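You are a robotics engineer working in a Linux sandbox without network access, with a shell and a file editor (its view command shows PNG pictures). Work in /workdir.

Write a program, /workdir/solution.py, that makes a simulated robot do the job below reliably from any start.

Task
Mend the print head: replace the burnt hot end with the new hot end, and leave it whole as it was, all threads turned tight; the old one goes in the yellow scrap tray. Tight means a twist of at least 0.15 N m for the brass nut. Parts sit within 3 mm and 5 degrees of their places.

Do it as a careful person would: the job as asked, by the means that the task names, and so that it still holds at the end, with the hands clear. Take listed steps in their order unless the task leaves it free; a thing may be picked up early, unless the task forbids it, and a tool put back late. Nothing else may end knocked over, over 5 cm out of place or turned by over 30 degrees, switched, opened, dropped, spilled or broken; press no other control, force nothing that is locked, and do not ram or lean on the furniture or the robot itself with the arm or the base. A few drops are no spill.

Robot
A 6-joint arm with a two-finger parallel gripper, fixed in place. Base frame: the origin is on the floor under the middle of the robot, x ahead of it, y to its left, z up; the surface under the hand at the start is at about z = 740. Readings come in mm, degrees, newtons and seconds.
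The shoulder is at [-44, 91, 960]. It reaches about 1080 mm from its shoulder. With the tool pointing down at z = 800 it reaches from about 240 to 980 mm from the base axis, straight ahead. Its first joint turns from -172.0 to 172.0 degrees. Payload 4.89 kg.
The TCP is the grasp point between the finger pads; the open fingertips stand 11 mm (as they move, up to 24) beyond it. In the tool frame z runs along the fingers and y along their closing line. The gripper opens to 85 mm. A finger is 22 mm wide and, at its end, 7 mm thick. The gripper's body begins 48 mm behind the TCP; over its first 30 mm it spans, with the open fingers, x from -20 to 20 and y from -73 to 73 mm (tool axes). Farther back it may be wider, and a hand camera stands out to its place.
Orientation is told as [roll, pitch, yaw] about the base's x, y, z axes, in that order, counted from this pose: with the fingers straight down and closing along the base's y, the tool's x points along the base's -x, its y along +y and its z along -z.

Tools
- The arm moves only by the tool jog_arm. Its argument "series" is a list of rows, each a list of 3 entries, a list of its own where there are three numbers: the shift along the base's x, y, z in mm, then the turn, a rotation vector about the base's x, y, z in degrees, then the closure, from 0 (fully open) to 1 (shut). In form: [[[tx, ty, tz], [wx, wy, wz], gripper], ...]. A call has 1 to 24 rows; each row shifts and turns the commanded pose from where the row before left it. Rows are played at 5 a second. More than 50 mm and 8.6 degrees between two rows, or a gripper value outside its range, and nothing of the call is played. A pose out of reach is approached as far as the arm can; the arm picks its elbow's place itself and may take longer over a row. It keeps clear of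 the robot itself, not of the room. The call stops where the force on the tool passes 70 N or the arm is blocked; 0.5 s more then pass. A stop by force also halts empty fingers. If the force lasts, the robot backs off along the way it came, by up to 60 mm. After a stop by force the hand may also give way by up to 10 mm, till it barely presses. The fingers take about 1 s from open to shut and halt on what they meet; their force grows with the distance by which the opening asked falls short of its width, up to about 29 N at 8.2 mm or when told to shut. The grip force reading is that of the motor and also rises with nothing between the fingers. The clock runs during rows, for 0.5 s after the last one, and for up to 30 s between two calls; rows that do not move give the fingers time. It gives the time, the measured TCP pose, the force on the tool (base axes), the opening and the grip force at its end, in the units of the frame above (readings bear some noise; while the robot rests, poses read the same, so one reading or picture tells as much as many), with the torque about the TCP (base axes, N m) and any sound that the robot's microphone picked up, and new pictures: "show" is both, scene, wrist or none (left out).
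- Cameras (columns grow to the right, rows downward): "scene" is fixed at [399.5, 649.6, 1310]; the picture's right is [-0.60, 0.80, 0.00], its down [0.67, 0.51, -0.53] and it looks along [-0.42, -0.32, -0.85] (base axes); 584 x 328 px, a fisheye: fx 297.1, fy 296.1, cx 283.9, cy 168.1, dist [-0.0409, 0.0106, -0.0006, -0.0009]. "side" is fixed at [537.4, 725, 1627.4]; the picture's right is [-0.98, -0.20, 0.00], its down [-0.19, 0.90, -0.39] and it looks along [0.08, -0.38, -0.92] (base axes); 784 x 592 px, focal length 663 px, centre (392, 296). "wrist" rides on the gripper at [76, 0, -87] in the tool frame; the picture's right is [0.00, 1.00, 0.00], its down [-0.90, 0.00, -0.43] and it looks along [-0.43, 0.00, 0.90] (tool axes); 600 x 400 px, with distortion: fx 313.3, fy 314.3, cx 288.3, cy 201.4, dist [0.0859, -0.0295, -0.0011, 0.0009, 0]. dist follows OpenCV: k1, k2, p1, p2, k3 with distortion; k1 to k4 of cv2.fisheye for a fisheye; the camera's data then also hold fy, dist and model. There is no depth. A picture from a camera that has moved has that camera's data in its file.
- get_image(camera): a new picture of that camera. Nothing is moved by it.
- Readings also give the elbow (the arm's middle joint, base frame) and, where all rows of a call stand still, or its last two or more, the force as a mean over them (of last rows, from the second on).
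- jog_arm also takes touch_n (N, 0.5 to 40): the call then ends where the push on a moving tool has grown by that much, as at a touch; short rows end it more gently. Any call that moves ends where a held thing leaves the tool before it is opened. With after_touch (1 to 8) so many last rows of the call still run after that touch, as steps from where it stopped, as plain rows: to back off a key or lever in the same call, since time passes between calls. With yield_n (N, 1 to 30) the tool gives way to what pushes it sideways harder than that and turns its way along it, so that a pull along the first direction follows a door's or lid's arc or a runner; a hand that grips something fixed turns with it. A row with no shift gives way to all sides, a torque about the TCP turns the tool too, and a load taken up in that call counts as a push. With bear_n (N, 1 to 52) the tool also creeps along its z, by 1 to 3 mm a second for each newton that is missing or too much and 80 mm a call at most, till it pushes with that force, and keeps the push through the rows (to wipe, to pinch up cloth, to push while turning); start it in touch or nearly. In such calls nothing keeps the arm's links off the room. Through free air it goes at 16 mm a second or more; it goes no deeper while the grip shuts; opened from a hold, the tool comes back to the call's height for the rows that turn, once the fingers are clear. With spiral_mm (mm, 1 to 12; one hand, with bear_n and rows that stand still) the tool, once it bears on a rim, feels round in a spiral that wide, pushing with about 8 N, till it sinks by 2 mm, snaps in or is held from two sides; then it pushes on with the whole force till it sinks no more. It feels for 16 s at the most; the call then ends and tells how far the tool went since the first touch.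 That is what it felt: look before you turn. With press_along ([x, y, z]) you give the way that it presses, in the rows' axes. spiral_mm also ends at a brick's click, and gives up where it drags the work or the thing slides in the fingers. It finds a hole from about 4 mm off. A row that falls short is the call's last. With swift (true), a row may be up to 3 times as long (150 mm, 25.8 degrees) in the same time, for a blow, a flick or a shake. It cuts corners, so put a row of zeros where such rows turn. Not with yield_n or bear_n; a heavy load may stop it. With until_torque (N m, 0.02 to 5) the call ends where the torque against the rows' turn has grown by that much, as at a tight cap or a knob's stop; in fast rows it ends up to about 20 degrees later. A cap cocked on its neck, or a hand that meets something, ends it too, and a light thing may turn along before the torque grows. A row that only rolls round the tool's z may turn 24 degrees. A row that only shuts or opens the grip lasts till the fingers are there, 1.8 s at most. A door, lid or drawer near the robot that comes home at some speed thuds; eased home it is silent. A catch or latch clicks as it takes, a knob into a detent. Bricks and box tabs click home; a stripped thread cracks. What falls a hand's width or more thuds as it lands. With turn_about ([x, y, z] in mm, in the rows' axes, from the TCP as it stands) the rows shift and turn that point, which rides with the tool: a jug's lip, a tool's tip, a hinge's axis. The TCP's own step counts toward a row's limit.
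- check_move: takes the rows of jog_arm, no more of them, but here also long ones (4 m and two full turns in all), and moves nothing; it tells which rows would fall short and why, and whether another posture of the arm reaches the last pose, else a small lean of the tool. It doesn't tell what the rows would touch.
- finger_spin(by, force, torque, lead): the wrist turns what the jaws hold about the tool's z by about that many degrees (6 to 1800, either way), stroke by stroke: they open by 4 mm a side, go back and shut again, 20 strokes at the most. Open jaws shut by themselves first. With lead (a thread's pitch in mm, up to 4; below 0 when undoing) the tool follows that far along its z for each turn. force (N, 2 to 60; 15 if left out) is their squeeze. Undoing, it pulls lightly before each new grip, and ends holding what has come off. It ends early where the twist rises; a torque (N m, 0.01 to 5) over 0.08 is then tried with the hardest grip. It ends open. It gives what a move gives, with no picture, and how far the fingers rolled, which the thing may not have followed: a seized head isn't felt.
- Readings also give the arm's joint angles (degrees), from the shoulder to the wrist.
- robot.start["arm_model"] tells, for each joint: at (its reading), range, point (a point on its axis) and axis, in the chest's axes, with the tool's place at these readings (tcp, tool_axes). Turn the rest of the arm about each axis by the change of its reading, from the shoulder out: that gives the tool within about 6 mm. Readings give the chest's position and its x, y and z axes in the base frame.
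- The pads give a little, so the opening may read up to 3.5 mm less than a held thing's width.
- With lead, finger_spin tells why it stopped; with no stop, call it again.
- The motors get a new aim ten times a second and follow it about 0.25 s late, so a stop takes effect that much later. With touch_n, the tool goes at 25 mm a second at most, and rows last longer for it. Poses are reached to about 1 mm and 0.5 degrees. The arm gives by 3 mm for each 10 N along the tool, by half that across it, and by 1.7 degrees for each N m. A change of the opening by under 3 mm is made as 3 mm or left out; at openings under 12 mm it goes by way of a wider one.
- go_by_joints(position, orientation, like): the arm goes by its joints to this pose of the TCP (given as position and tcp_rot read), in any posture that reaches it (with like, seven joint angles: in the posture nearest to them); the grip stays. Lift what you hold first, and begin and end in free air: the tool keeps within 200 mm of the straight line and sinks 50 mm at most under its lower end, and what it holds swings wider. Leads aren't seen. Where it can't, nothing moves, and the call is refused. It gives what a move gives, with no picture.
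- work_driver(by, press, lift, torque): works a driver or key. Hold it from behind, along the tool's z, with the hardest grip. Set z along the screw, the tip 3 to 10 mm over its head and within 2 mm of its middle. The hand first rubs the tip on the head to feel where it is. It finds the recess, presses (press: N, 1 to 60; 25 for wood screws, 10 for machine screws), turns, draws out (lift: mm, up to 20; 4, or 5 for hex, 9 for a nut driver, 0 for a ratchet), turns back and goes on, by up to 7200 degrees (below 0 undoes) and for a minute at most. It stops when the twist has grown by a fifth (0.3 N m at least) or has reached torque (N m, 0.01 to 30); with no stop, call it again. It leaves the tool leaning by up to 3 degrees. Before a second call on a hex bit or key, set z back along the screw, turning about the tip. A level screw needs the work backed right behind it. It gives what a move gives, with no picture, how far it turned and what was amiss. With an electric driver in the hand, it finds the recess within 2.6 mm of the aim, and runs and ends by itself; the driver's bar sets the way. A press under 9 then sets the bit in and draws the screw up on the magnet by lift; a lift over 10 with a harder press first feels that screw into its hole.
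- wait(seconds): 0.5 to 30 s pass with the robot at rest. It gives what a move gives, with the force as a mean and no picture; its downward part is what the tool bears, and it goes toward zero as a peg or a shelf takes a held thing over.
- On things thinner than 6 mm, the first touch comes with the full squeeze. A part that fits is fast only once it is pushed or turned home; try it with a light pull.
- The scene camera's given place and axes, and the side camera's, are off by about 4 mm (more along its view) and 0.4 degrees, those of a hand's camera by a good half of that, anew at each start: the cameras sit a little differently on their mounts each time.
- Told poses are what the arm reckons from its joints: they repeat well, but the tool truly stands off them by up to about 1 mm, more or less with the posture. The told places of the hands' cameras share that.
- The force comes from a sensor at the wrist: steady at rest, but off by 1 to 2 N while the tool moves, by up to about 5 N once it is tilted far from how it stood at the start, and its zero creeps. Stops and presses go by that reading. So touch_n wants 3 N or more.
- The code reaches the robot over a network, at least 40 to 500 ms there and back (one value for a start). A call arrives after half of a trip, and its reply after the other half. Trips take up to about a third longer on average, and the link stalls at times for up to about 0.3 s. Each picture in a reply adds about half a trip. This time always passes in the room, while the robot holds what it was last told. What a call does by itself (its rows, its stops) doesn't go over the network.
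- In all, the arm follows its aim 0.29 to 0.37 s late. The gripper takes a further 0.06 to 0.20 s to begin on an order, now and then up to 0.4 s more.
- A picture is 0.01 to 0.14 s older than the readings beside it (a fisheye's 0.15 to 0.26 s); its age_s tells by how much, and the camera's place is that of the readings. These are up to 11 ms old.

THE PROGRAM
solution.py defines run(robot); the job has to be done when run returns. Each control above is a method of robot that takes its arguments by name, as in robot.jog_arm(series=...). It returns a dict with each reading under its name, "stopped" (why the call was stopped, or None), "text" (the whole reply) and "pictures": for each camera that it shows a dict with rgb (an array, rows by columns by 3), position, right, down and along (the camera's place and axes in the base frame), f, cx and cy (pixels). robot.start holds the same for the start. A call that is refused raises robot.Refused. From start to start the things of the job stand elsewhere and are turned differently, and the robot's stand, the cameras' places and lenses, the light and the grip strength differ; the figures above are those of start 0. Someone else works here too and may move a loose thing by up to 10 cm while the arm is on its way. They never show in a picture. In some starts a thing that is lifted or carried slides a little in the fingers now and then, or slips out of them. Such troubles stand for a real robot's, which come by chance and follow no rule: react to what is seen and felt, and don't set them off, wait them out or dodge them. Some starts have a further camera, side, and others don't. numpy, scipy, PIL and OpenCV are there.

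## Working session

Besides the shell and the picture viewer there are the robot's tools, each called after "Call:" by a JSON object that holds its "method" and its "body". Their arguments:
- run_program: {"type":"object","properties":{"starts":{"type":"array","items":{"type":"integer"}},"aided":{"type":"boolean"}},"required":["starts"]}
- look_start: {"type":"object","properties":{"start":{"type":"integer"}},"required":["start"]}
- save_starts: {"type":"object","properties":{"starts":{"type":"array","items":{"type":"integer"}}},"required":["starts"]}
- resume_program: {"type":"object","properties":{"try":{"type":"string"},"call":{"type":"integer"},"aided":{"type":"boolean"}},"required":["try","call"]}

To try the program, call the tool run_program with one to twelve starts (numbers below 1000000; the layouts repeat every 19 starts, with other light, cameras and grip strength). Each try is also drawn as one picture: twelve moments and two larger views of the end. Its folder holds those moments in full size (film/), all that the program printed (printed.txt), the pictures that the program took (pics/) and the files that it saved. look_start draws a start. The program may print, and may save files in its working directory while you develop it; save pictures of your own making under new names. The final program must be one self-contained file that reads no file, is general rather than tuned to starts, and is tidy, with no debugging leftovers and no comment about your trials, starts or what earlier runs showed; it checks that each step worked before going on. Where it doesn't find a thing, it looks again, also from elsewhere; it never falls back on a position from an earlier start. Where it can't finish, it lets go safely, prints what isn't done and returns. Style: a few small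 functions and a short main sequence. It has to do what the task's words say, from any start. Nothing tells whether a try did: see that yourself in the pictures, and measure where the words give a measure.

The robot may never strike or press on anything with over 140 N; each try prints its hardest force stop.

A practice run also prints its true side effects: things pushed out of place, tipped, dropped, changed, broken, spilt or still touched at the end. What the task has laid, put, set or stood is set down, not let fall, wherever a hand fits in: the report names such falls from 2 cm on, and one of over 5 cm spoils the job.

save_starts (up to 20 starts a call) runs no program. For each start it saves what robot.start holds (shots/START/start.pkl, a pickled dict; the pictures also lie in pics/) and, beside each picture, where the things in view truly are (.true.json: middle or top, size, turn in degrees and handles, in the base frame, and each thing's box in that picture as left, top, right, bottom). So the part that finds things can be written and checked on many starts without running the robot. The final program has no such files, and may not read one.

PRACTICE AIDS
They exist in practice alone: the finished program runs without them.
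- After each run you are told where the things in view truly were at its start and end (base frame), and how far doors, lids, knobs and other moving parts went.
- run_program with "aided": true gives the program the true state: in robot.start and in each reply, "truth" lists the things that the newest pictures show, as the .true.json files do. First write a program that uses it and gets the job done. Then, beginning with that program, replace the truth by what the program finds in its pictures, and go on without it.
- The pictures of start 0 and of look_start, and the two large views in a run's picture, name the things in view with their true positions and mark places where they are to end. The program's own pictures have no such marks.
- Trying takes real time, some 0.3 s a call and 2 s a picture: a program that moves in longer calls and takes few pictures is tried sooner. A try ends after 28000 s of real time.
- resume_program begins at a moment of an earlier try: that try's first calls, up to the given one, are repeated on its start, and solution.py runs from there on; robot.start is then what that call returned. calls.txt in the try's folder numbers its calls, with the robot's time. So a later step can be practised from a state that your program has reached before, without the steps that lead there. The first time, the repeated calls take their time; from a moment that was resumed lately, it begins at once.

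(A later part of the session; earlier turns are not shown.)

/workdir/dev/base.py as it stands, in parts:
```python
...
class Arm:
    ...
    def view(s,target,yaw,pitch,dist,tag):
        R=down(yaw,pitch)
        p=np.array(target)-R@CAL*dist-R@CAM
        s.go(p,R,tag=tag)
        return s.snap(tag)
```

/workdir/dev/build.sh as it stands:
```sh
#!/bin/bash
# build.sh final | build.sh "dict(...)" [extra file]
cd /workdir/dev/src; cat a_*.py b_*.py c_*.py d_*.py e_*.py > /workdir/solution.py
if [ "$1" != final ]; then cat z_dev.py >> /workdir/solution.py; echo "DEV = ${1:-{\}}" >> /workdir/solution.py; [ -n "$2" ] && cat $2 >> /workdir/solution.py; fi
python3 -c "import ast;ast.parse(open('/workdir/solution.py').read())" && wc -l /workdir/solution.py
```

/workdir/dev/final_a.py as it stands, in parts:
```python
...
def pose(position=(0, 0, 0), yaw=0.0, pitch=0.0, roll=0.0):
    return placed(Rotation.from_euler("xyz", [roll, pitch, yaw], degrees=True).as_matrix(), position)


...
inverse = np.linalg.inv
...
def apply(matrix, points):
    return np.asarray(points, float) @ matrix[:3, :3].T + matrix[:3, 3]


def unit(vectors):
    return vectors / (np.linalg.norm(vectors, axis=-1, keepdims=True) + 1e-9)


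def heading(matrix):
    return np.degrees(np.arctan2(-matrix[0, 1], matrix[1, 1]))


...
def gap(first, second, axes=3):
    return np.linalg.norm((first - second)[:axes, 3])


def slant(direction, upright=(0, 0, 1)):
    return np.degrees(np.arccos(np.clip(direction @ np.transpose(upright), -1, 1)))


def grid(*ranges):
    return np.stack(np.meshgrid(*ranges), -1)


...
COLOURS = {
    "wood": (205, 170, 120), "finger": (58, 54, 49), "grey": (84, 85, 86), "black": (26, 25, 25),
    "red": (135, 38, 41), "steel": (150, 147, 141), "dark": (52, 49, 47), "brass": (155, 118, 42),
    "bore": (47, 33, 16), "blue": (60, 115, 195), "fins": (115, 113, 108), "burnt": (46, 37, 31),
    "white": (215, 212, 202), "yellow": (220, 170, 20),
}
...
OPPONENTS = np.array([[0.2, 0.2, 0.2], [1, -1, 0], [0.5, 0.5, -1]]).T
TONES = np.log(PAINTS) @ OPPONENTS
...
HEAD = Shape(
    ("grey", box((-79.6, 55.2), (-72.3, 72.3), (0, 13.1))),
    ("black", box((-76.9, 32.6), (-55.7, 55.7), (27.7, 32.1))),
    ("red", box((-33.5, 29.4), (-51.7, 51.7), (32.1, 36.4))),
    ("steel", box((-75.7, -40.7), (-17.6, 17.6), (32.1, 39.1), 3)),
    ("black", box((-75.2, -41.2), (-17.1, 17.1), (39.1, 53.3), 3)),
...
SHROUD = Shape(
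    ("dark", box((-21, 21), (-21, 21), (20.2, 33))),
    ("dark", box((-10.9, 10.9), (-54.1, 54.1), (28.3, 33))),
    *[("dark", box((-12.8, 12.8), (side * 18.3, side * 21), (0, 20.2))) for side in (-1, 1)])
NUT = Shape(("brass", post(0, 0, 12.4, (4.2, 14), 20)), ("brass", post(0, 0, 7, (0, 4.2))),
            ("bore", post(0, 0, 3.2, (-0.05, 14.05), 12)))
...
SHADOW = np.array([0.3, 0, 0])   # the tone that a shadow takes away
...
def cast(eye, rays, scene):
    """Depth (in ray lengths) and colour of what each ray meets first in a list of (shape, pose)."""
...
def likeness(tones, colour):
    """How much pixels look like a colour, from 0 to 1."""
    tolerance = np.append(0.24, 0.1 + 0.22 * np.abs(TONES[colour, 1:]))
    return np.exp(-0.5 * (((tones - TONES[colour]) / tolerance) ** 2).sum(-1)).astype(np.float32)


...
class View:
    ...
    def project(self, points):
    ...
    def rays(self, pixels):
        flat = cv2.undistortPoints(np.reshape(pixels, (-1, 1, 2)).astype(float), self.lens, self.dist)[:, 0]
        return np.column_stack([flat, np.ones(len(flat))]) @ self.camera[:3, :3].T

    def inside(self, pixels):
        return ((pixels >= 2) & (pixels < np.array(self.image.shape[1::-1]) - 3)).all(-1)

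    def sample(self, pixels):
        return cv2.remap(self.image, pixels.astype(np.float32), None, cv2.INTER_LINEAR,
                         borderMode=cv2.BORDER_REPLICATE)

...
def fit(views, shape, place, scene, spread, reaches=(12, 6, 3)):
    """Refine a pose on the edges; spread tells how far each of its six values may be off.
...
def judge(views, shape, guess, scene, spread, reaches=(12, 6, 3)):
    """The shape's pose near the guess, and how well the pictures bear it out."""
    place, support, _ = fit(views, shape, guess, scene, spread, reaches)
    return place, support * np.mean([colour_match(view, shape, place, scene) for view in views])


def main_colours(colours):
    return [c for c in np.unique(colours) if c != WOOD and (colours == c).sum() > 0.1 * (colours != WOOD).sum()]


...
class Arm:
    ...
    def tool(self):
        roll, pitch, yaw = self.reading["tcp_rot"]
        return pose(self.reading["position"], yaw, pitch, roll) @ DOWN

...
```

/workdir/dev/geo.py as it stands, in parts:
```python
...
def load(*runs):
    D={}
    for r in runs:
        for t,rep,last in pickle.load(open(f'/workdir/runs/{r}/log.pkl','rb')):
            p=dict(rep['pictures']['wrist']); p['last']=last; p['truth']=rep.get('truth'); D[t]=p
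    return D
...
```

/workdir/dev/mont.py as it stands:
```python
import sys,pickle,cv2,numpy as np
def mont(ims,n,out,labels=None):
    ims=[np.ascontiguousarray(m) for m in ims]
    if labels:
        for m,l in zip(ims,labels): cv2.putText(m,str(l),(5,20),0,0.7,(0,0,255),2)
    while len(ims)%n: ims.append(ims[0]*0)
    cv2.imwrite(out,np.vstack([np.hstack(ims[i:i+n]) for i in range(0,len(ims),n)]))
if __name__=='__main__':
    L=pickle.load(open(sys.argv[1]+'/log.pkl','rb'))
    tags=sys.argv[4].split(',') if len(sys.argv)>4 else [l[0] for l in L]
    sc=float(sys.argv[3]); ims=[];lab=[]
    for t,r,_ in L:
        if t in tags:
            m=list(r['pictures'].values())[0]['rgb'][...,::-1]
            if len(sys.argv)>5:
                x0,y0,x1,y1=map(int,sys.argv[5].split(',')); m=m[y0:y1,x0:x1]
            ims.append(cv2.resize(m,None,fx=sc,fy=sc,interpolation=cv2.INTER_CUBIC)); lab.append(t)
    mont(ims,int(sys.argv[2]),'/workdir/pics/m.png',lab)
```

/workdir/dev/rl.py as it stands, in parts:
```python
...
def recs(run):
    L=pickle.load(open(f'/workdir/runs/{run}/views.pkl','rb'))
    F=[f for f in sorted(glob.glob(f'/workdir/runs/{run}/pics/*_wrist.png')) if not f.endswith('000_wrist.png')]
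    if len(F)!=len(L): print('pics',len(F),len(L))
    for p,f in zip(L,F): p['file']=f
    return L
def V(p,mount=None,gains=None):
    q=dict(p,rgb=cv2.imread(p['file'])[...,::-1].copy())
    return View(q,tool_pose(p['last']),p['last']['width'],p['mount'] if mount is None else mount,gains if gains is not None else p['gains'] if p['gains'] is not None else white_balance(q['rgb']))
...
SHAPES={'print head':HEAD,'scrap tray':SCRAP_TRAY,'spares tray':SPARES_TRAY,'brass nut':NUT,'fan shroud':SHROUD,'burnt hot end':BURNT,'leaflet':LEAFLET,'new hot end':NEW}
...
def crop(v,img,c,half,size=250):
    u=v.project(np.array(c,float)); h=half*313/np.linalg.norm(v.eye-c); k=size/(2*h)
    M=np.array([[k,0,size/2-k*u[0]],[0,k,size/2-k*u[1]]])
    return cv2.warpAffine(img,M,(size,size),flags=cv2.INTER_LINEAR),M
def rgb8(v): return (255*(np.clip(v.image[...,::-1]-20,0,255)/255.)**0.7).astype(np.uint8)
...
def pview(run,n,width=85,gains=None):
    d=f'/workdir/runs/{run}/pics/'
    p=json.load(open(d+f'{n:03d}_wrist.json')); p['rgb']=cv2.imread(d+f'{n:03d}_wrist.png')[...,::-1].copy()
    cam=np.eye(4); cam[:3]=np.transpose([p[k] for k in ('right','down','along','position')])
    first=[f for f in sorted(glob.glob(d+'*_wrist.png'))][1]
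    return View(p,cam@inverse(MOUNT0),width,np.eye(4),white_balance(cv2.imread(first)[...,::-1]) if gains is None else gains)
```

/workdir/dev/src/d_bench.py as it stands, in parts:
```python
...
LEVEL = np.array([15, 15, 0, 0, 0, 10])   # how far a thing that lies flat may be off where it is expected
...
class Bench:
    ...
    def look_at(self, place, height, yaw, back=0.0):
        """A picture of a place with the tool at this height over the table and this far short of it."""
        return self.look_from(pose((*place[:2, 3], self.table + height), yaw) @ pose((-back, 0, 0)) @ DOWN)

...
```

View /tmp/m.png

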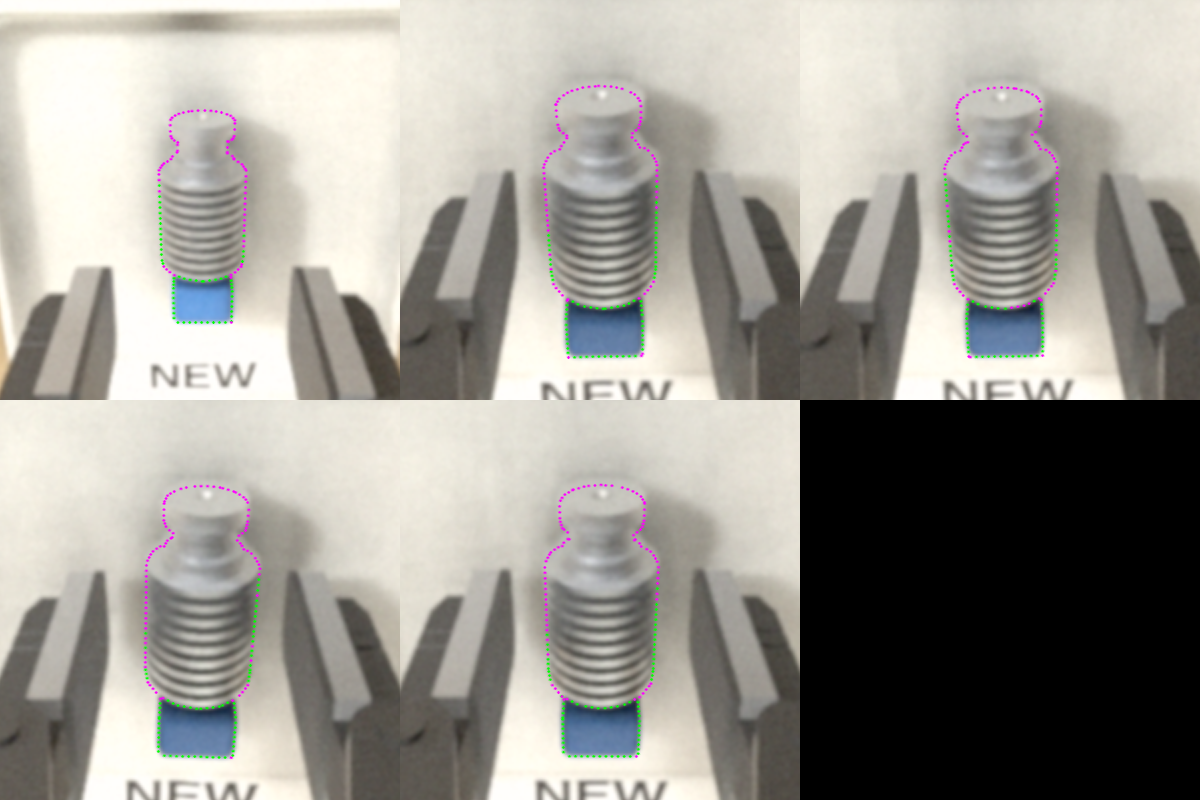

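```bash
cd /workdir; cat > solution.py <<'E'
def run(robot):
    print(" | ".join(l for l in robot.start["text"].splitlines() if not l.startswith(("joint","chest","elbow"))))
    print([(t.get('centre'), t.get('tilt')) for t in robot.start.get("truth") or [] if t['name']=='brass nut'])
E
grep -n finger_spin runs/026_start51/calls.txt | tr '\n' ';'; sed -n '62,80p;160,186p' runs/026_start51/calls.txt | tr '\n' ';'
```

```text
34:34 147.2 s finger_spin;36:36 211.6 s finger_spin;40:40 278.7 s finger_spin;42:42 299.2 s finger_spin;70:70 438.3 s finger_spin;73:73 512.5 s finger_spin;98:98 590.7 s finger_spin;197:197 809.7 s finger_spin;278:278 1066.3 s finger_spin;281:281 1115.5 s finger_spin;284:284 1164.7 s finger_spin;288:288 1185.7 s finger_spin;62 355.3 s jog_arm;63 355.6 s get_image;64 357.0 s jog_arm;65 358.2 s jog_arm;66 362.0 s jog_arm;67 362.4 s get_image;68 363.8 s jog_arm;69 365.0 s jog_arm;70 438.3 s finger_spin;71 439.5 s jog_arm;72 440.7 s jog_arm;73 512.5 s finger_spin;74 513.6 s jog_arm;75 515.6 s jog_arm;76 517.0 s jog_arm;77 518.9 s jog_arm;78 520.7 s jog_arm;79 522.2 s jog_arm;80 524.4 s jog_arm;160 722.7 s get_image;161 727.3 s jog_arm;162 729.0 s jog_arm;163 729.4 s get_image;164 730.8 s jog_arm;165 734.5 s jog_arm;166 734.9 s get_image;167 736.4 s jog_arm;168 738.4 s jog_arm;169 740.4 s jog_arm;170 744.5 s jog_arm;171 744.9 s get_image;172 746.4 s jog_arm;173 747.6 s jog_arm;174 747.9 s get_image;175 752.6 s jog_arm;176 754.4 s jog_arm;177 756.6 s jog_arm;178 757.0 s get_image;179 761.0 s jog_arm;180 762.8 s jog_arm;181 763.2 s get_image;182 764.6 s jog_arm;183 765.8 s jog_arm;184 767.0 s jog_arm;185 770.9 s jog_arm;186 771.2 s get_image;
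```

Call:
{"method": "resume_program", "body": {"try": "026_start51", "call": 42, "aided": true}}

```text
start 51: the program ran to its end; ended at 299 s after 0 calls; force stops 0; side effects: head nut is still touched; picture: runs/028_start51/film.png
truly, at the start (base frame, mm): spare print head middle [532.0, 368.0, 780.0], turned 105.0 degrees; new hot end middle [699.0, 271.0, 755.0], turned 143.0 degrees; fan shroud middle [543.0, 371.0, 795.0], turned 105.0 degrees; brass nut middle [532.0, 412.0, 819.0], turned 105.0 degrees; burnt hot end middle [547.0, 372.0, 787.0], turned 105.0 degrees; yellow scrap tray top [446.0, 558.0, 744.0], turned 120.0 degrees; yellow t-shirt middle [231.0, 729.0, 771.0], its own corners (two of the hem, then the upper outer ends) [[188.0, 725.0, 742.0], [236.0, 758.0, 741.0], [269.0, 812.0, 741.0], [223.0, 669.0, 741.0]], the middle of its top edge [282.0, 757.0, 762.0], 20% lying open; yellow scrap tray middle [446.0, 558.0, 752.0], turned 120.0 degrees
truly, at the end (base frame, mm): spare print head middle [532.0, 368.0, 780.0], turned 105.0 degrees; new hot end middle [699.0, 271.0, 755.0], turned 143.0 degrees; fan shroud middle [543.0, 371.0, 795.0], turned 105.0 degrees; brass nut middle [532.0, 413.0, 830.0], turned -7.0 degrees; burnt hot end middle [547.0, 372.0, 787.0], turned 105.0 degrees; yellow scrap tray top [446.0, 558.0, 744.0], turned 120.0 degrees; yellow scrap tray middle [446.0, 558.0, 752.0], turned 120.0 degrees; spares tray middle [703.0, 278.0, 746.0], turned 143.0 degrees; leaflet middle [376.0, 172.0, 873.0], turned 137.0 degrees; yellow t-shirt middle [231.0, 729.0, 771.0], its own corners (two of the hem, then the upper outer ends) [[188.0, 725.0, 742.0], [236.0, 758.0, 741.0],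 [269.0, 812.0, 741.0], [223.0, 669.0, 741.0]], the middle of its top edge [282.0, 757.0, 762.0], 20% lying open
time: 299.2 | position: [532.3, 412.8, 850.0] | tcp_rot: [-0.1, 0.1, 175.1] | contact_force: [-0.5, -0.3, -1.7] | torque: [0.05, -0.1, -0.04] | width: 25.0 | finger_force: 40.7 | fingers rolled: -250.0 | strokes: 2 | stopped: it has come off its thread and is still held
[([532.0, 413.0, 830.0], 0)]
```

Call:
{"method": "resume_program", "body": {"try": "026_start51", "call": 45, "aided": true}}

```text
start 51: the program ran to its end; ended at 305 s after 0 calls; force stops 0; side effects: none; picture: runs/029_start51/film.png
truly, at the start (base frame, mm): spare print head middle [532.0, 368.0, 780.0], turned 105.0 degrees; new hot end middle [699.0, 271.0, 755.0], turned 143.0 degrees; fan shroud middle [543.0, 371.0, 795.0], turned 105.0 degrees; brass nut middle [532.0, 412.0, 819.0], turned 105.0 degrees; burnt hot end middle [547.0, 372.0, 787.0], turned 105.0 degrees; yellow scrap tray top [446.0, 558.0, 744.0], turned 120.0 degrees; yellow t-shirt middle [231.0, 729.0, 771.0], its own corners (two of the hem, then the upper outer ends) [[188.0, 725.0, 742.0], [236.0, 758.0, 741.0], [269.0, 812.0, 741.0], [223.0, 669.0, 741.0]], the middle of its top edge [282.0, 757.0, 762.0], 20% lying open; yellow scrap tray middle [446.0, 558.0, 752.0], turned 120.0 degrees
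truly, at the end (base frame, mm): spare print head middle [532.0, 368.0, 780.0], turned 105.0 degrees; new hot end middle [699.0, 271.0, 755.0], turned 143.0 degrees; fan shroud middle [543.0, 371.0, 795.0], turned 105.0 degrees; brass nut middle [532.0, 412.0, 825.0], turned -9.0 degrees; burnt hot end middle [547.0, 372.0, 787.0], turned 105.0 degrees; yellow scrap tray top [446.0, 558.0, 744.0], turned 120.0 degrees; yellow scrap tray middle [446.0, 558.0, 752.0], turned 120.0 degrees; spares tray middle [703.0, 278.0, 746.0], turned 143.0 degrees; leaflet middle [376.0, 172.0, 873.0], turned 137.0 degrees; yellow t-shirt middle [231.0, 729.0, 771.0], its own corners (two of the hem, then the upper outer ends) [[188.0, 725.0, 742.0], [236.0, 758.0, 741.0], [269.0, 812.0, 741.0], [223.0, 669.0, 741.0]], the middle of its top edge [282.0, 757.0, 762.0], 20% lying open
time: 304.4 | position: [532.3, 412.8, 865.3] | tcp_rot: [-0.1, 0.1, 175.1] | contact_force: [-0.6, -0.6, -1.6] | mean force: [-0.56, -0.57, -1.72] | torque: [0.1, -0.1, -0.05] | width: 38.6 | finger_force: 0.0
[([532.0, 412.0, 825.0], 0)]
```

Call:
{"method": "resume_program", "body": {"try": "026_start51", "call": 44}}

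```text
start 51: the program ran to its end; ended at 303 s after 0 calls; force stops 0; side effects: head nut is still touched; picture: runs/030_start51/film.png
truly, at the start (base frame, mm): spare print head middle [532.0, 368.0, 780.0], turned 105.0 degrees; new hot end middle [699.0, 271.0, 755.0], turned 143.0 degrees; fan shroud middle [543.0, 371.0, 795.0], turned 105.0 degrees; brass nut middle [532.0, 412.0, 819.0], turned 105.0 degrees; burnt hot end middle [547.0, 372.0, 787.0], turned 105.0 degrees; yellow scrap tray top [446.0, 558.0, 744.0], turned 120.0 degrees; yellow t-shirt middle [231.0, 729.0, 771.0], its own corners (two of the hem, then the upper outer ends) [[188.0, 725.0, 742.0], [236.0, 758.0, 741.0], [269.0, 812.0, 741.0], [223.0, 669.0, 741.0]], the middle of its top edge [282.0, 757.0, 762.0], 20% lying open; yellow scrap tray middle [446.0, 558.0, 752.0], turned 120.0 degrees
truly, at the end (base frame, mm): spare print head middle [532.0, 368.0, 780.0], turned 105.0 degrees; new hot end middle [699.0, 271.0, 755.0], turned 143.0 degrees; fan shroud middle [543.0, 371.0, 795.0], turned 105.0 degrees; brass nut middle [532.0, 413.0, 845.0], turned -7.0 degrees; burnt hot end middle [547.0, 372.0, 787.0], turned 105.0 degrees; yellow scrap tray top [446.0, 558.0, 744.0], turned 120.0 degrees; yellow scrap tray middle [446.0, 558.0, 752.0], turned 120.0 degrees; spares tray middle [703.0, 278.0, 746.0], turned 143.0 degrees; leaflet middle [376.0, 172.0, 873.0], turned 137.0 degrees; yellow t-shirt middle [231.0, 729.0, 771.0], its own corners (two of the hem, then the upper outer ends) [[188.0, 725.0, 742.0], [236.0, 758.0, 741.0], [269.0, 812.0, 741.0], [223.0, 669.0, 741.0]], the middle of its top edge [282.0, 757.0, 762.0], 20%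 lying open
time: 302.6 | position: [532.2, 412.7, 865.3] | tcp_rot: [-0.1, 0.1, 175.1] | contact_force: [-0.4, -0.8, -2.1] | torque: [0.13, -0.07, -0.05] | width: 25.0 | finger_force: 40.7
[]
```

Call:
{"method": "resume_program", "body": {"try": "026_start51", "call": 197, "aided": true}}

```text
start 51: the program ran to its end; ended at 732 s after 0 calls; force stops 0; side effects: none; picture: runs/031_start51/film.png
truly, at the start (base frame, mm): spare print head middle [532.0, 368.0, 780.0], turned 105.0 degrees; new hot end middle [699.0, 271.0, 755.0], turned 143.0 degrees; fan shroud middle [543.0, 371.0, 795.0], turned 105.0 degrees; brass nut middle [532.0, 412.0, 819.0], turned 105.0 degrees; burnt hot end middle [547.0, 372.0, 787.0], turned 105.0 degrees; yellow scrap tray top [446.0, 558.0, 744.0], turned 120.0 degrees; yellow t-shirt middle [231.0, 729.0, 771.0], its own corners (two of the hem, then the upper outer ends) [[188.0, 725.0, 742.0], [236.0, 758.0, 741.0], [269.0, 812.0, 741.0], [223.0, 669.0, 741.0]], the middle of its top edge [282.0, 757.0, 762.0], 20% lying open; yellow scrap tray middle [446.0, 558.0, 752.0], turned 120.0 degrees
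truly, at the end (base frame, mm): spare print head middle [564.0, 480.0, 780.0], turned 92.0 degrees; new hot end middle [699.0, 271.0, 755.0], turned 143.0 degrees; fan shroud middle [577.0, 480.0, 795.0], turned 92.0 degrees; brass nut middle [537.0, 563.0, 749.0], turned 25.0 degrees; burnt hot end middle [580.0, 480.0, 787.0], turned 91.0 degrees; yellow scrap tray top [436.0, 579.0, 744.0], turned 129.0 degrees; yellow scrap tray middle [436.0, 579.0, 752.0], turned 129.0 degrees; leaflet middle [376.0, 172.0, 873.0], turned 137.0 degrees; spares tray middle [703.0, 278.0, 746.0], turned 143.0 degrees; yellow t-shirt middle [231.0, 729.0, 771.0], its own corners (two of the hem, then the upper outer ends) [[188.0, 725.0, 742.0], [236.0, 758.0, 741.0], [269.0, 812.0, 741.0], [223.0, 669.0, 741.0]], the middle of its top edge [282.0, 757.0, 762.0], 20% lying open
time: 731.7 | position: [500.7, 394.0, 892.0] | tcp_rot: [-0.2, -0.1, 62.4] | contact_force: [-0.4, -0.3, -0.5] | mean force: [-0.37, -0.25, -0.47] | torque: [0.05, -0.07, -0.01] | width: 0.0 | finger_force: 33.0 | fingers rolled: 0.0 | strokes: 0 | stopped: the jaws are shut, and hold nothing
[([537.0, 563.0, 749.0], 38)]
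```

```bash
cd /workdir; sed -n '186,202p;268,282p' runs/026_start51/calls.txt | tr '\n' ';'
```

```text
186 771.2 s get_image;187 772.6 s jog_arm;188 773.7 s jog_arm;189 774.9 s jog_arm;190 776.8 s jog_arm;191 778.8 s jog_arm;192 782.5 s jog_arm;193 782.8 s get_image;194 784.2 s jog_arm;195 784.6 s get_image;196 787.3 s jog_arm;197 809.7 s finger_spin;198 811.8 s jog_arm;199 813.6 s jog_arm;200 814.0 s get_image;201 815.6 s jog_arm;202 817.6 s jog_arm;268 1009.5 s jog_arm;269 1009.9 s get_image;270 1011.3 s jog_arm;271 1013.2 s jog_arm;272 1015.2 s jog_arm;273 1019.0 s jog_arm;274 1019.3 s get_image;275 1020.8 s jog_arm;276 1021.2 s get_image;277 1023.9 s jog_arm;278 1066.3 s finger_spin;279 1071.9 s jog_arm;280 1073.1 s jog_arm;281 1115.5 s finger_spin;282 1121.2 s jog_arm;
```

```bash
cd /workdir; dev/build.sh final; cd dev; cat > t_51.py <<'E'
from rl import *
run='026_start51'
H=pose((543,371,740),15)
ims=[]
for ns in ((68,70,72,75),(104,107,109,111)):
    vs=[pview(run,n) for n in ns]
    h,sup,_=fit(vs,HEAD,H,[(SHROUD,H@pose((0,0,39)))],LEVEL,(24,12,6,3)); S=[(HEAD,h),(SHROUD,h@pose((0,0,39)))]
    print('head',h[:3,3],heading(h),sup)
    for z in (72,75,78,81):
        p,q=judge(vs,NUT,h@pose((0,43.1,z)),S,np.array([2,2,4,5,5,0]),(6,3,3)); print(z,(inverse(h)@p)[:3,3],slant(p[:3,2]).round(),round(q,2))
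    for v in vs: ims.append(crop(v,rgb8(v),apply(h,(0,43,80)),35,300)[0])
for n in (40,79,84,115,118,219,221,227):
    v=pview(run,n,39); print(n,v.tool[:3,3]); ims.append(crop(v,rgb8(v),apply(h,(0,43,80)),35,300)[0])
mont(ims,4,'/tmp/m.png')
E
OMP_NUM_THREADS=1 python3 t_51.py; sed -n '42,50p;69,100p' ../runs/026_start51/calls.txt | tr '\n' ';'
```

```text
1350 /workdir/solution.py
head [544.89 375.03 740.  ] 15.488682055630848 0.33928915949167765
72 [-0.41 45.16 73.63] 1.0 0.12
75 [-0.28 44.07 75.2 ] 0.0 0.13
78 [-0.34 43.48 76.2 ] 1.0 0.14
81 [-1.47 41.6  82.27] 9.0 0.17
head [544.29 375.27 740.  ] 15.83415377113895 0.3426957493491907
72 [-0.51 45.2  73.6 ] 2.0 0.12
75 [-0.47 45.12 73.71] 2.0 0.12
78 [-0.4  41.22 79.24] 1.0 0.15
81 [-1.   41.75 82.71] 9.0 0.17
40 [529.78 412.12 838.04]
79 [528.94 413.42 884.35]
84 [530.15 412.33 845.19]
115 [529.   413.15 884.16]
118 [529.13 412.78 844.69]
219 [529.76 413.12 857.11]
221 [529.91 411.16 852.87]
227 [531.24 410.27 874.78]
42 299.2 s finger_spin;43 300.6 s jog_arm;44 302.8 s jog_arm;45 305.1 s jog_arm;46 307.2 s jog_arm;47 308.6 s jog_arm;48 310.8 s jog_arm;49 313.4 s jog_arm;50 318.3 s jog_arm;69 365.0 s jog_arm;70 438.3 s finger_spin;71 439.5 s jog_arm;72 440.7 s jog_arm;73 512.5 s finger_spin;74 513.6 s jog_arm;75 515.6 s jog_arm;76 517.0 s jog_arm;77 518.9 s jog_arm;78 520.7 s jog_arm;79 522.2 s jog_arm;80 524.4 s jog_arm;81 527.1 s jog_arm;82 530.4 s jog_arm;83 530.8 s get_image;84 536.5 s jog_arm;85 536.9 s get_image;86 541.2 s jog_arm;87 541.5 s get_image;88 545.7 s jog_arm;89 546.1 s get_image;90 550.3 s jog_arm;91 550.7 s get_image;92 562.5 s jog_arm;93 564.4 s jog_arm;94 566.5 s jog_arm;95 567.0 s get_image;96 571.1 s jog_arm;97 571.4 s get_image;98 590.7 s finger_spin;99 592.0 s jog_arm;100 594.0 s jog_arm;
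```

View /tmp/m.png

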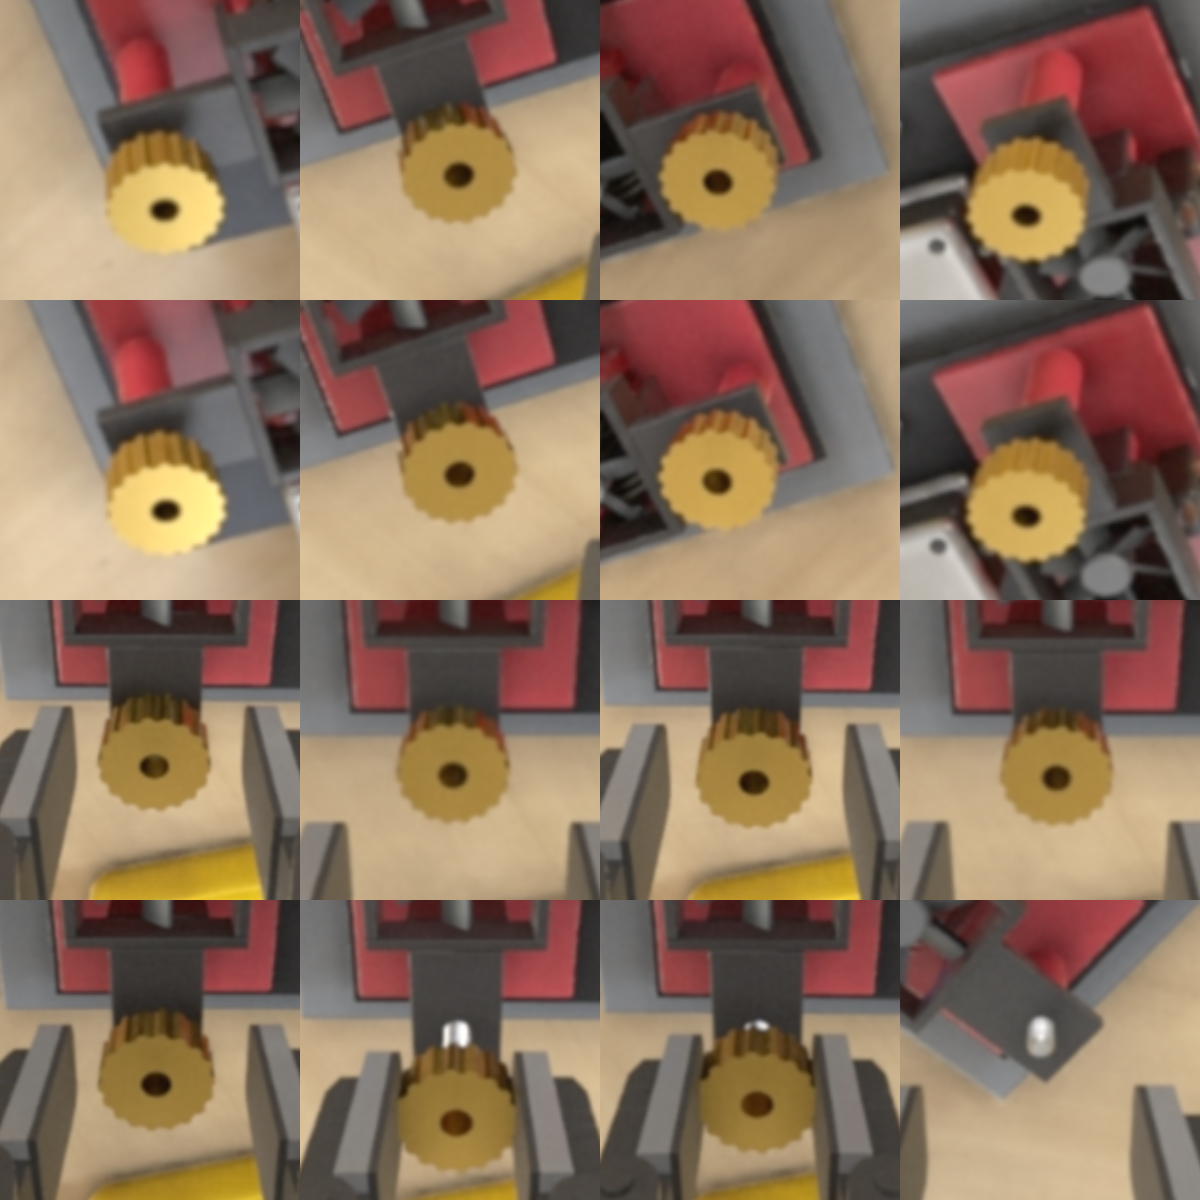

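```bash
cd /workdir; nproc; ls -d runs/*/views.pkl | sed 's/runs.//;s/_start.*//' | uniq -c | tr '\n' ' '; cd dev; cat > t_cm.py <<'E'
from rl import *
from multiprocessing import Pool
def per(view,shape,place,scene):
    corners = view.project(apply(place, shape.corners)); pixels = grid(*np.linspace(corners.min(0), corners.max(0), 36).T).reshape(-1, 2); rays = view.rays(pixels)
    depth, colour = cast(view.eye, rays, [(shape, place)]); seen = (depth < cast(view.eye, rays, [view.hand] + scene)[0]) & view.inside(pixels)
    if seen.sum() < 0.3 * np.isfinite(depth).sum() + 1: return {}
    smp=view.sample(pixels[None])[0]
    return {c:smp[seen&(colour==c)] for c in main_colours(colour[seen])}
TN={'print head':'spare print head','scrap tray':'yellow scrap tray'}
def work(run):
    L=recs(run); out=[]; rng=np.random.default_rng(0)
    for i,p in enumerate(L[:-1]):
        if not p['tag'].endswith(('seen_at.look','set_down.look','seated.look','insert.look','check_tray.look_at.look')) or not p['truth']: continue
        v=V(p); nx=L[i+1]
        for name in SHAPES:
            t=[t for t in p['truth'] if t['name']==TN.get(name,name) and 'centre' in t]
            if name=='leaflet' or not t or name==p['held'] or name not in p['known']: continue
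            sh=SHAPES[name]; g=p['est'][name]
            if np.linalg.norm(apply(g,sh.centre)[:2]-t[0]['centre'][:2])>5 or gap(g,v.tool,2)>(60 if name=='print head' else 35): continue
            if name in('brass nut','fan shroud','burnt hot end') and g[2,3]>p['table']+30 and not p['tag'].endswith('seated.look'): continue
            S=[(SHAPES[n],p['est'][n]) for n in p['known'] if n!=name]
            pl,sup,_=fit([v],sh,g,S,LEVEL); out.append((run,p['n'],p['tag'].split('.')[-2],name,True,gap(pl,g),sup,per(v,sh,pl,S)))
            if name in ('print head','scrap tray','spares tray'): continue
            for _ in range(3):
                g2=pose(np.append(unit(rng.normal(size=2))*rng.uniform(9,45),0))@g
                pl,sup,_=fit([v],sh,g2,S,LEVEL)
                if gap(pl,g)>4: out.append((run,p['n'],p['tag'].split('.')[-2],name,False,gap(pl,g2),sup,per(v,sh,pl,S)))
    return out
runs=[f.split('/')[-2] for f in sorted(glob.glob('/workdir/runs/02[345]*/views.pkl'))]
with Pool(4) as P: R=sum(P.map(work,runs),[])
pickle.dump(R,open('/tmp/cm.pkl','wb')); print(len(runs),len(R))
E
time OMP_NUM_THREADS=1 python3 t_cm.py
```

```text
2
      1 008       8 009       1 012       1 016       1 017       4 018       8 019       6 020       8 021       4 023       4 024      12 025 20 1584
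real	0m21.361s
user	0m39.814s
sys	0m0.419s
```

```bash
cd /workdir/dev; cat > t_cm2.py <<'E'
from rl import *
import collections
R=pickle.load(open('/tmp/cm.pkl','rb'))
def lk(s,c): return likeness(np.log(s)@OPPONENTS,c).mean()
def pale(s,c):
    t=np.log(s)@OPPONENTS
    return np.maximum(likeness(t,c),0.8*likeness((t+SHADOW)*[1,1.3,1.3],c)).mean()
M={'min':lambda d:min(lk(s,c) for c,s in d.items()),
   'geo':lambda d:np.prod([lk(s,c) for c,s in d.items()])**(1/len(d)),
   'pale':lambda d:min(pale(s,c) for c,s in d.items())}
for m,f in M.items():
    print(m)
    for name in SHAPES:
        pos=[(r[6]*f(r[7]) if r[7] else 0,r) for r in R if r[3]==name and r[4]]
        neg=[(r[6]*f(r[7]) if r[7] else 0,r) for r in R if r[3]==name and not r[4]]
        if not pos: continue
        ok=lambda q,r:r[5]<np.interp(q,[0.08,0.1,0.25,0.4],[0,2.5,3,8])
        print(f'  {name:14s} n {len(pos)} lowest',np.sort([q for q,r in pos])[:6],'med',np.median([q for q,r in pos]).round(2),'rej',sum(not ok(*x) for x in pos),'| neg',len(neg),np.sort([q for q,r in neg if r[5]<8])[::-1][:5],'acc',sum(ok(*x) for x in neg))
for c in ('blue','fins','brass','burnt','dark','yellow'):
    k=list(COLOURS).index(c); S=[np.median(r[7][k],0) for r in R if r[4] and k in r[7]]; T=np.log(S)@OPPONENTS
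    print(c,len(S),'model',TONES[k],'pct',np.percentile(T,[1,10,50,90,99],axis=0).T.round(2).tolist())
print(np.log(np.array([57.39,81.54,122.83])+20)@OPPONENTS)
E
OMP_NUM_THREADS=1 python3 t_cm2.py
```

```text
min
  print head     n 294 lowest [0.23 0.23 0.23 0.23 0.23 0.23] med 0.48 rej 0 | neg 0 [] acc 0
  scrap tray     n 38 lowest [0.24 0.25 0.29 0.29 0.29 0.3 ] med 0.38 rej 0 | neg 0 [] acc 0
  spares tray    n 47 lowest [0.42 0.43 0.43 0.46 0.49 0.53] med 0.69 rej 0 | neg 0 [] acc 0
  brass nut      n 73 lowest [0.46 0.48 0.5  0.5  0.51 0.52] med 0.65 rej 0 | neg 218 [0.08 0.07 0.07 0.07 0.07] acc 0
  fan shroud     n 81 lowest [0.37 0.4  0.4  0.41 0.43 0.44] med 0.5 rej 0 | neg 232 [0.36 0.27 0.22 0.22 0.22] acc 3
  burnt hot end  n 29 lowest [0.18 0.18 0.19 0.2  0.2  0.2 ] med 0.23 rej 0 | neg 84 [0.15 0.11 0.09 0.08 0.08] acc 0
  new hot end    n 127 lowest [0. 0. 0. 0. 0. 0.] med 0.17 rej 58 | neg 361 [0.28 0.17 0.11 0.11 0.1 ] acc 2
geo
  print head     n 294 lowest [0.3  0.3  0.33 0.33 0.33 0.34] med 0.57 rej 0 | neg 0 [] acc 0
  scrap tray     n 38 lowest [0.24 0.25 0.29 0.29 0.29 0.3 ] med 0.38 rej 0 | neg 0 [] acc 0
  spares tray    n 47 lowest [0.42 0.43 0.43 0.46 0.49 0.53] med 0.69 rej 0 | neg 0 [] acc 0
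  brass nut      n 73 lowest [0.46 0.48 0.5  0.5  0.51 0.52] med 0.65 rej 0 | neg 218 [0.08 0.07 0.07 0.07 0.07] acc 0
  fan shroud     n 81 lowest [0.37 0.4  0.4  0.41 0.43 0.44] med 0.5 rej 0 | neg 232 [0.36 0.27 0.22 0.22 0.22] acc 3
  burnt hot end  n 29 lowest [0.18 0.18 0.19 0.2  0.2  0.2 ] med 0.23 rej 0 | neg 84 [0.15 0.11 0.09 0.08 0.08] acc 0
  new hot end    n 127 lowest [0. 0. 0. 0. 0. 0.] med 0.21 rej 57 | neg 361 [0.28 0.17 0.13 0.12 0.11] acc 2
pale
  print head     n 294 lowest [0.23 0.23 0.23 0.24 0.24 0.24] med 0.48 rej 0 | neg 0 [] acc 0
  scrap tray     n 38 lowest [0.25 0.26 0.29 0.3  0.3  0.31] med 0.39 rej 0 | neg 0 [] acc 0
  spares tray    n 47 lowest [0.46 0.47 0.47 0.48 0.51 0.54] med 0.69 rej 0 | neg 0 [] acc 0
  brass nut      n 73 lowest [0.46 0.48 0.5  0.5  0.51 0.52] med 0.65 rej 0 | neg 218 [0.08 0.07 0.07 0.07 0.07] acc 0
  fan shroud     n 81 lowest [0.37 0.4  0.4  0.42 0.44 0.44] med 0.5 rej 0 | neg 232 [0.37 0.27 0.23 0.23 0.22] acc 3
  burnt hot end  n 29 lowest [0.18 0.18 0.19 0.2  0.2  0.2 ] med 0.23 rej 0 | neg 84 [0.15 0.11 0.09 0.09 0.09] acc 0
  new hot end    n 127 lowest [0. 0. 0. 0. 0. 0.] med 0.2 rej 57 | neg 361 [0.3  0.2  0.11 0.11 0.1 ] acc 2
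blue 89 model [ 2.93 -0.52 -0.73] pct [[2.45, 2.54, 2.88, 3.0, 3.07], [-0.57, -0.54, -0.45, 0.05, 0.1], [-0.73, -0.7, -0.64, -0.0, 0.11]]
fins 89 model [2.93 0.01 0.05] pct [[2.41, 2.45, 2.9, 3.02, 3.07], [-0.01, -0.0, 0.02, 0.16, 0.21], [-0.0, 0.01, 0.04, 0.13, 0.16]]
brass 73 model [2.84 0.24 0.92] pct [[2.83, 2.86, 2.93, 3.0, 3.06], [0.2, 0.21, 0.23, 0.24, 0.26], [0.8, 0.83, 0.86, 0.9, 0.91]]
burnt 29 model [2.43 0.15 0.18] pct [[2.43, 2.46, 2.49, 2.52, 2.53], [0.1, 0.11, 0.12, 0.14, 0.14], [0.31, 0.33, 0.35, 0.37, 0.39]]
dark 81 model [2.54 0.04 0.05] pct [[2.41, 2.49, 2.55, 2.62, 2.68], [0.02, 0.03, 0.05, 0.06, 0.07], [0.0, 0.02, 0.06, 0.1, 0.12]]
yellow 38 model [2.88 0.23 1.67] pct [[2.75, 2.77, 2.84, 2.9, 2.92], [0.22, 0.24, 0.25, 0.26, 0.29], [1.1, 1.19, 1.36, 1.51, 1.56]]
[ 2.79 -0.27 -0.48]
```

```bash
cd /workdir/dev; cat > t_cm3.py <<'E'
from rl import *
R=pickle.load(open('/tmp/cm.pkl','rb'))
def lk(s,c): return likeness(np.log(s)@OPPONENTS,c).mean()
k=list(COLOURS).index('blue')
rows=[(r[6]*min(lk(s,c) for c,s in r[7].items()),r) for r in R if r[3]=='new hot end' and r[4] and k in r[7] and np.log(np.median(r[7][k],0))@OPPONENTS[:,2]<-0.3]
rows.sort(key=itemgetter(0)); print(len(rows))
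for q,r in rows[:12]+rows[20::12]: print(r[0],r[1],r[2],f'gap {r[5]:.1f} sup {r[6]:.2f} q {q:.2f}',{list(COLOURS)[c]:round(float(lk(s,c)),2) for c,s in r[7].items()},np.log(np.median(r[7][k],0))@OPPONENTS)
print('neg')
rows=[(r[6]*min(lk(s,c) for c,s in r[7].items()),r) for r in R if not r[4] and r[7] and r[5]<8]
rows.sort(key=itemgetter(0))
for q,r in rows[::-1][:14]: print(r[0],r[1],r[2],r[3],f'gap {r[5]:.1f} sup {r[6]:.2f} q {q:.2f}',{list(COLOURS)[c]:round(float(lk(s,c)),2) for c,s in r[7].items()})
E
OMP_NUM_THREADS=1 python3 t_cm3.py
```

```text
70
025_start47 99 seen_at gap 0.6 sup 0.40 q 0.10 {'blue': 0.25, 'fins': 0.7} [ 2.86 -0.3  -0.52]
025_start41 123 seen_at gap 0.6 sup 0.32 q 0.12 {'blue': 0.38, 'fins': 0.51} [ 2.84 -0.38 -0.55]
024_start2 238 seen_at gap 0.4 sup 0.31 q 0.13 {'blue': 0.48, 'fins': 0.43} [ 2.73 -0.45 -0.66]
023_start12 167 seen_at gap 2.3 sup 0.37 q 0.14 {'blue': 0.37, 'fins': 0.71} [ 2.75 -0.4  -0.59]
024_start2 234 seen_at gap 0.3 sup 0.31 q 0.15 {'blue': 0.79, 'fins': 0.48} [ 2.95 -0.51 -0.71]
023_start2 256 seen_at gap 0.4 sup 0.34 q 0.15 {'blue': 0.65, 'fins': 0.45} [ 2.91 -0.53 -0.73]
024_start11 138 seen_at gap 0.8 sup 0.38 q 0.17 {'blue': 0.44, 'fins': 0.72} [ 2.72 -0.48 -0.66]
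023_start12 196 seen_at gap 0.5 sup 0.44 q 0.18 {'blue': 0.4, 'fins': 0.71} [ 2.74 -0.4  -0.6 ]
023_start2 253 seen_at gap 0.4 sup 0.39 q 0.19 {'blue': 0.69, 'fins': 0.49} [ 2.96 -0.56 -0.74]
025_start39 81 seen_at gap 0.5 sup 0.45 q 0.20 {'blue': 0.44, 'fins': 0.66} [ 2.8  -0.42 -0.6 ]
025_start41 121 seen_at gap 0.2 sup 0.38 q 0.20 {'blue': 0.63, 'fins': 0.52} [ 3.   -0.46 -0.64]
025_start46 88 seen_at gap 1.5 sup 0.38 q 0.20 {'blue': 0.52, 'fins': 0.72} [ 2.84 -0.41 -0.56]
025_start44 123 seated gap 1.4 sup 0.49 q 0.22 {'blue': 0.68, 'fins': 0.44} [ 2.92 -0.48 -0.63]
025_start38 98 seen_at gap 1.6 sup 0.36 q 0.25 {'blue': 0.69, 'fins': 0.78} [ 2.95 -0.42 -0.62]
025_start40 106 seated gap 0.3 sup 0.65 q 0.27 {'blue': 0.72, 'fins': 0.41} [ 2.86 -0.53 -0.71]
023_start12 211 seated gap 1.3 sup 0.69 q 0.30 {'blue': 0.75, 'fins': 0.43} [ 2.92 -0.5  -0.68]
025_start40 89 seen_at gap 0.3 sup 0.45 q 0.33 {'blue': 0.72, 'fins': 0.76} [ 3.   -0.56 -0.67]
neg
025_start49 153 seated fan shroud gap 5.7 sup 0.64 q 0.36 {'dark': 0.57}
025_start39 108 seated new hot end gap 0.2 sup 0.55 q 0.28 {'fins': 0.51}
024_start2 251 seen_at fan shroud gap 4.8 sup 0.53 q 0.27 {'dark': 0.5}
023_start12 401 seated fan shroud gap 5.9 sup 0.42 q 0.22 {'dark': 0.53}
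024_start11 169 seated fan shroud gap 6.0 sup 0.42 q 0.22 {'dark': 0.52}
025_start43 136 seated fan shroud gap 4.9 sup 0.41 q 0.22 {'dark': 0.53}
023_start12 271 seen_at fan shroud gap 6.1 sup 0.42 q 0.21 {'dark': 0.51}
023_start2 347 seen_at fan shroud gap 4.2 sup 0.42 q 0.21 {'dark': 0.49}
025_start49 141 seen_at fan shroud gap 6.0 sup 0.39 q 0.21 {'dark': 0.54}
024_start11 84 set_down fan shroud gap 6.3 sup 0.38 q 0.20 {'dark': 0.51}
025_start38 116 seen_at fan shroud gap 5.7 sup 0.35 q 0.18 {'dark': 0.53}
025_start40 109 seen_at fan shroud gap 5.7 sup 0.36 q 0.18 {'dark': 0.51}
024_start11 84 set_down fan shroud gap 1.9 sup 0.39 q 0.18 {'dark': 0.47}
025_start46 63 set_down fan shroud gap 5.0 sup 0.39 q 0.18 {'dark': 0.46}
```

```bash
cd /workdir; for r in runs/025_* runs/024_* runs/023_*; do python3 - $r <<'E'
import sys,re,pickle
L=open(sys.argv[1]+'/dev.txt').read().splitlines()
for i,l in enumerate(L):
    if 'tighten.spin' in l and 'insert' in L[i-1]:
        j=i-1
        hold=[x for x in L[i-12:i] if 'hold brass' in x][-1]; head=[x for x in L[i-12:i] if 'judge print' in x][-1]
        last=[x for x in L[i:i+14] if 'tighten.spin' in x]
        g=lambda s:re.findall(r'\[[^\]]*\]',s)
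        print(sys.argv[1][5:],hold.split('nut')[1].split('true')[0].split(']')[0],'err',g(hold)[-1],g(head)[-1],'|',g(L[j])[0],'F',g(L[j])[2],'STOP' in L[j],'|',g(last[-1])[0],len(last))
E
done
```

```text
025_start38  [-1.4, 0.8, 1.4 err [-0.7, 0.3, -1.0] [-0.6, -1.6, -0.2] | [561.4, 372.9, 845.0] F [0.9, -1.8, 0.4] False | [561.0, 373.7, 839.6] 4
025_start39  [0.5, -0.5, 0.9 err [-0.2, 1.8, 0.0] [0.8, 1.0, 0.4] | [500.7, 509.5, 845.8] F [0.1, 0.6, 0.3] True | [501.1, 509.8, 839.2] 3
025_start40  [-2.0, -0.1, 0.5 err [-1.2, 0.6, -0.2] [-0.2, 0.3, 0.3] | [543.8, 567.5, 846.0] F [-0.6, -0.9, -0.6] True | [542.7, 567.4, 842.8] 4
025_start41  [-1.5, 0.8, 3.7 err [0.1, -1.2, -0.2] [-0.6, -1.4, 0.4] | [610.1, 459.5, 848.5] F [-0.2, 2.5, -0.1] True | [609.6, 460.4, 844.0] 4
025_start42  [-1.7, 1.0, -0.4 err [-1.6, -0.1, -0.8] [-1.1, -1.4, 0.4] | [634.5, 479.2, 844.3] F [0.3, 0.9, 0.6] True | [633.7, 479.5, 838.6] 4
025_start43  [1.5, -0.6, 0.4 err [0.4, 0.5, -0.3] [1.3, 0.9, 0.1] | [585.5, 571.1, 844.8] F [0.6, 0.5, -0.1] True | [586.5, 570.6, 838.3] 3
025_start44  [-1.9, 0.5, 0.7 err [-1.2, 0.7, -0.4] [-1.1, 0.8, 0.8] | [614.4, 538.5, 845.8] F [-1.0, -0.3, 0.1] True | [614.6, 538.6, 841.4] 4
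025_start45  [0.3, -0.8, -0.3 err [0.5, 0.6, -0.0] [0.1, -0.1, 0.0] | [438.6, 527.8, 844.4] F [-0.1, 0.1, 0.3] True | [439.1, 526.4, 841.6] 4
025_start46  [0.9, -0.9, 1.6 err [-0.2, 1.1, -1.0] [1.2, 0.2, 0.3] | [587.3, 405.2, 845.9] F [0.0, 0.2, 0.6] True | [589.0, 404.7, 843.5] 4
025_start47  [-1.0, 0.4, 0.6 err [0.0, -0.3, -0.9] [-0.2, -0.8, -0.3] | [649.7, 560.0, 844.8] F [0.6, 1.6, 1.2] True | [649.4, 560.7, 838.3] 4
025_start48  [-1.6, -0.3, 1.0 err [-1.3, 0.6, -0.0] [-0.2, -0.1, 0.6] | [611.2, 436.3, 845.5] F [0.3, 0.7, -1.2] True | [611.0, 436.3, 839.4] 3
025_start49  [-0.9, -0.4, 0.4 err [-0.5, 1.3, -1.6] [-0.6, 0.2, -0.3] | [669.4, 668.9, 844.5] F [-0.6, -0.3, 2.3] False | [669.2, 669.1, 839.0] 3
024_start10  [-0.8, -0.8, 0.3 err [-1.3, 1.0, -0.7] [-1.2, 0.2, 0.8] | [611.3, 437.2, 845.4] F [-0.3, -0.3, 0.5] True | [611.3, 437.3, 838.9] 4
024_start11  [-1.0, 0.1, 0.5 err [-1.7, 1.5, -1.4] [-0.8, 0.2, -0.2] | [669.4, 668.6, 844.2] F [0.0, 0.2, 1.3] True | [668.6, 669.4, 838.5] 4
024_start2  [-1.6, 0.8, 0.7 err [-0.7, -1.0, -1.0] [-0.1, -1.1, 0.0] | [543.3, 566.6, 844.8] F [-0.7, 0.2, -0.4] True | [542.2, 566.5, 839.5] 4
024_start7  [1.0, 0.1, 1.1 err [-0.2, -0.3, -0.7] [0.2, -0.4, 0.2] | [439.5, 527.9, 847.4] F [-0.1, 0.0, 0.0] True | [439.2, 527.5, 843.1] 4
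023_start10  [-1.1, -0.6, 1.3 err [-0.9, 0.6, 0.2] [-0.2, 0.2, 1.0] | [611.2, 436.8, 845.9] F [-0.5, 0.0, 0.5] True | [611.6, 436.5, 841.2] 3
023_start12  [0.9, -0.5, 2.4 err [1.0, 0.9, 0.6] [0.9, 0.6, 1.2] | [546.0, 489.1, 850.3] F [0.1, -0.7, 0.4] True | [545.2, 488.5, 844.2] 4
023_start2  [-1.7, 0.9, 0.4 err [-1.2, -0.7, -0.9] [0.0, -1.1, 0.3] | [543.4, 566.7, 845.0] F [0.1, 0.1, 0.2] True | [542.6, 566.5, 840.0] 4
```

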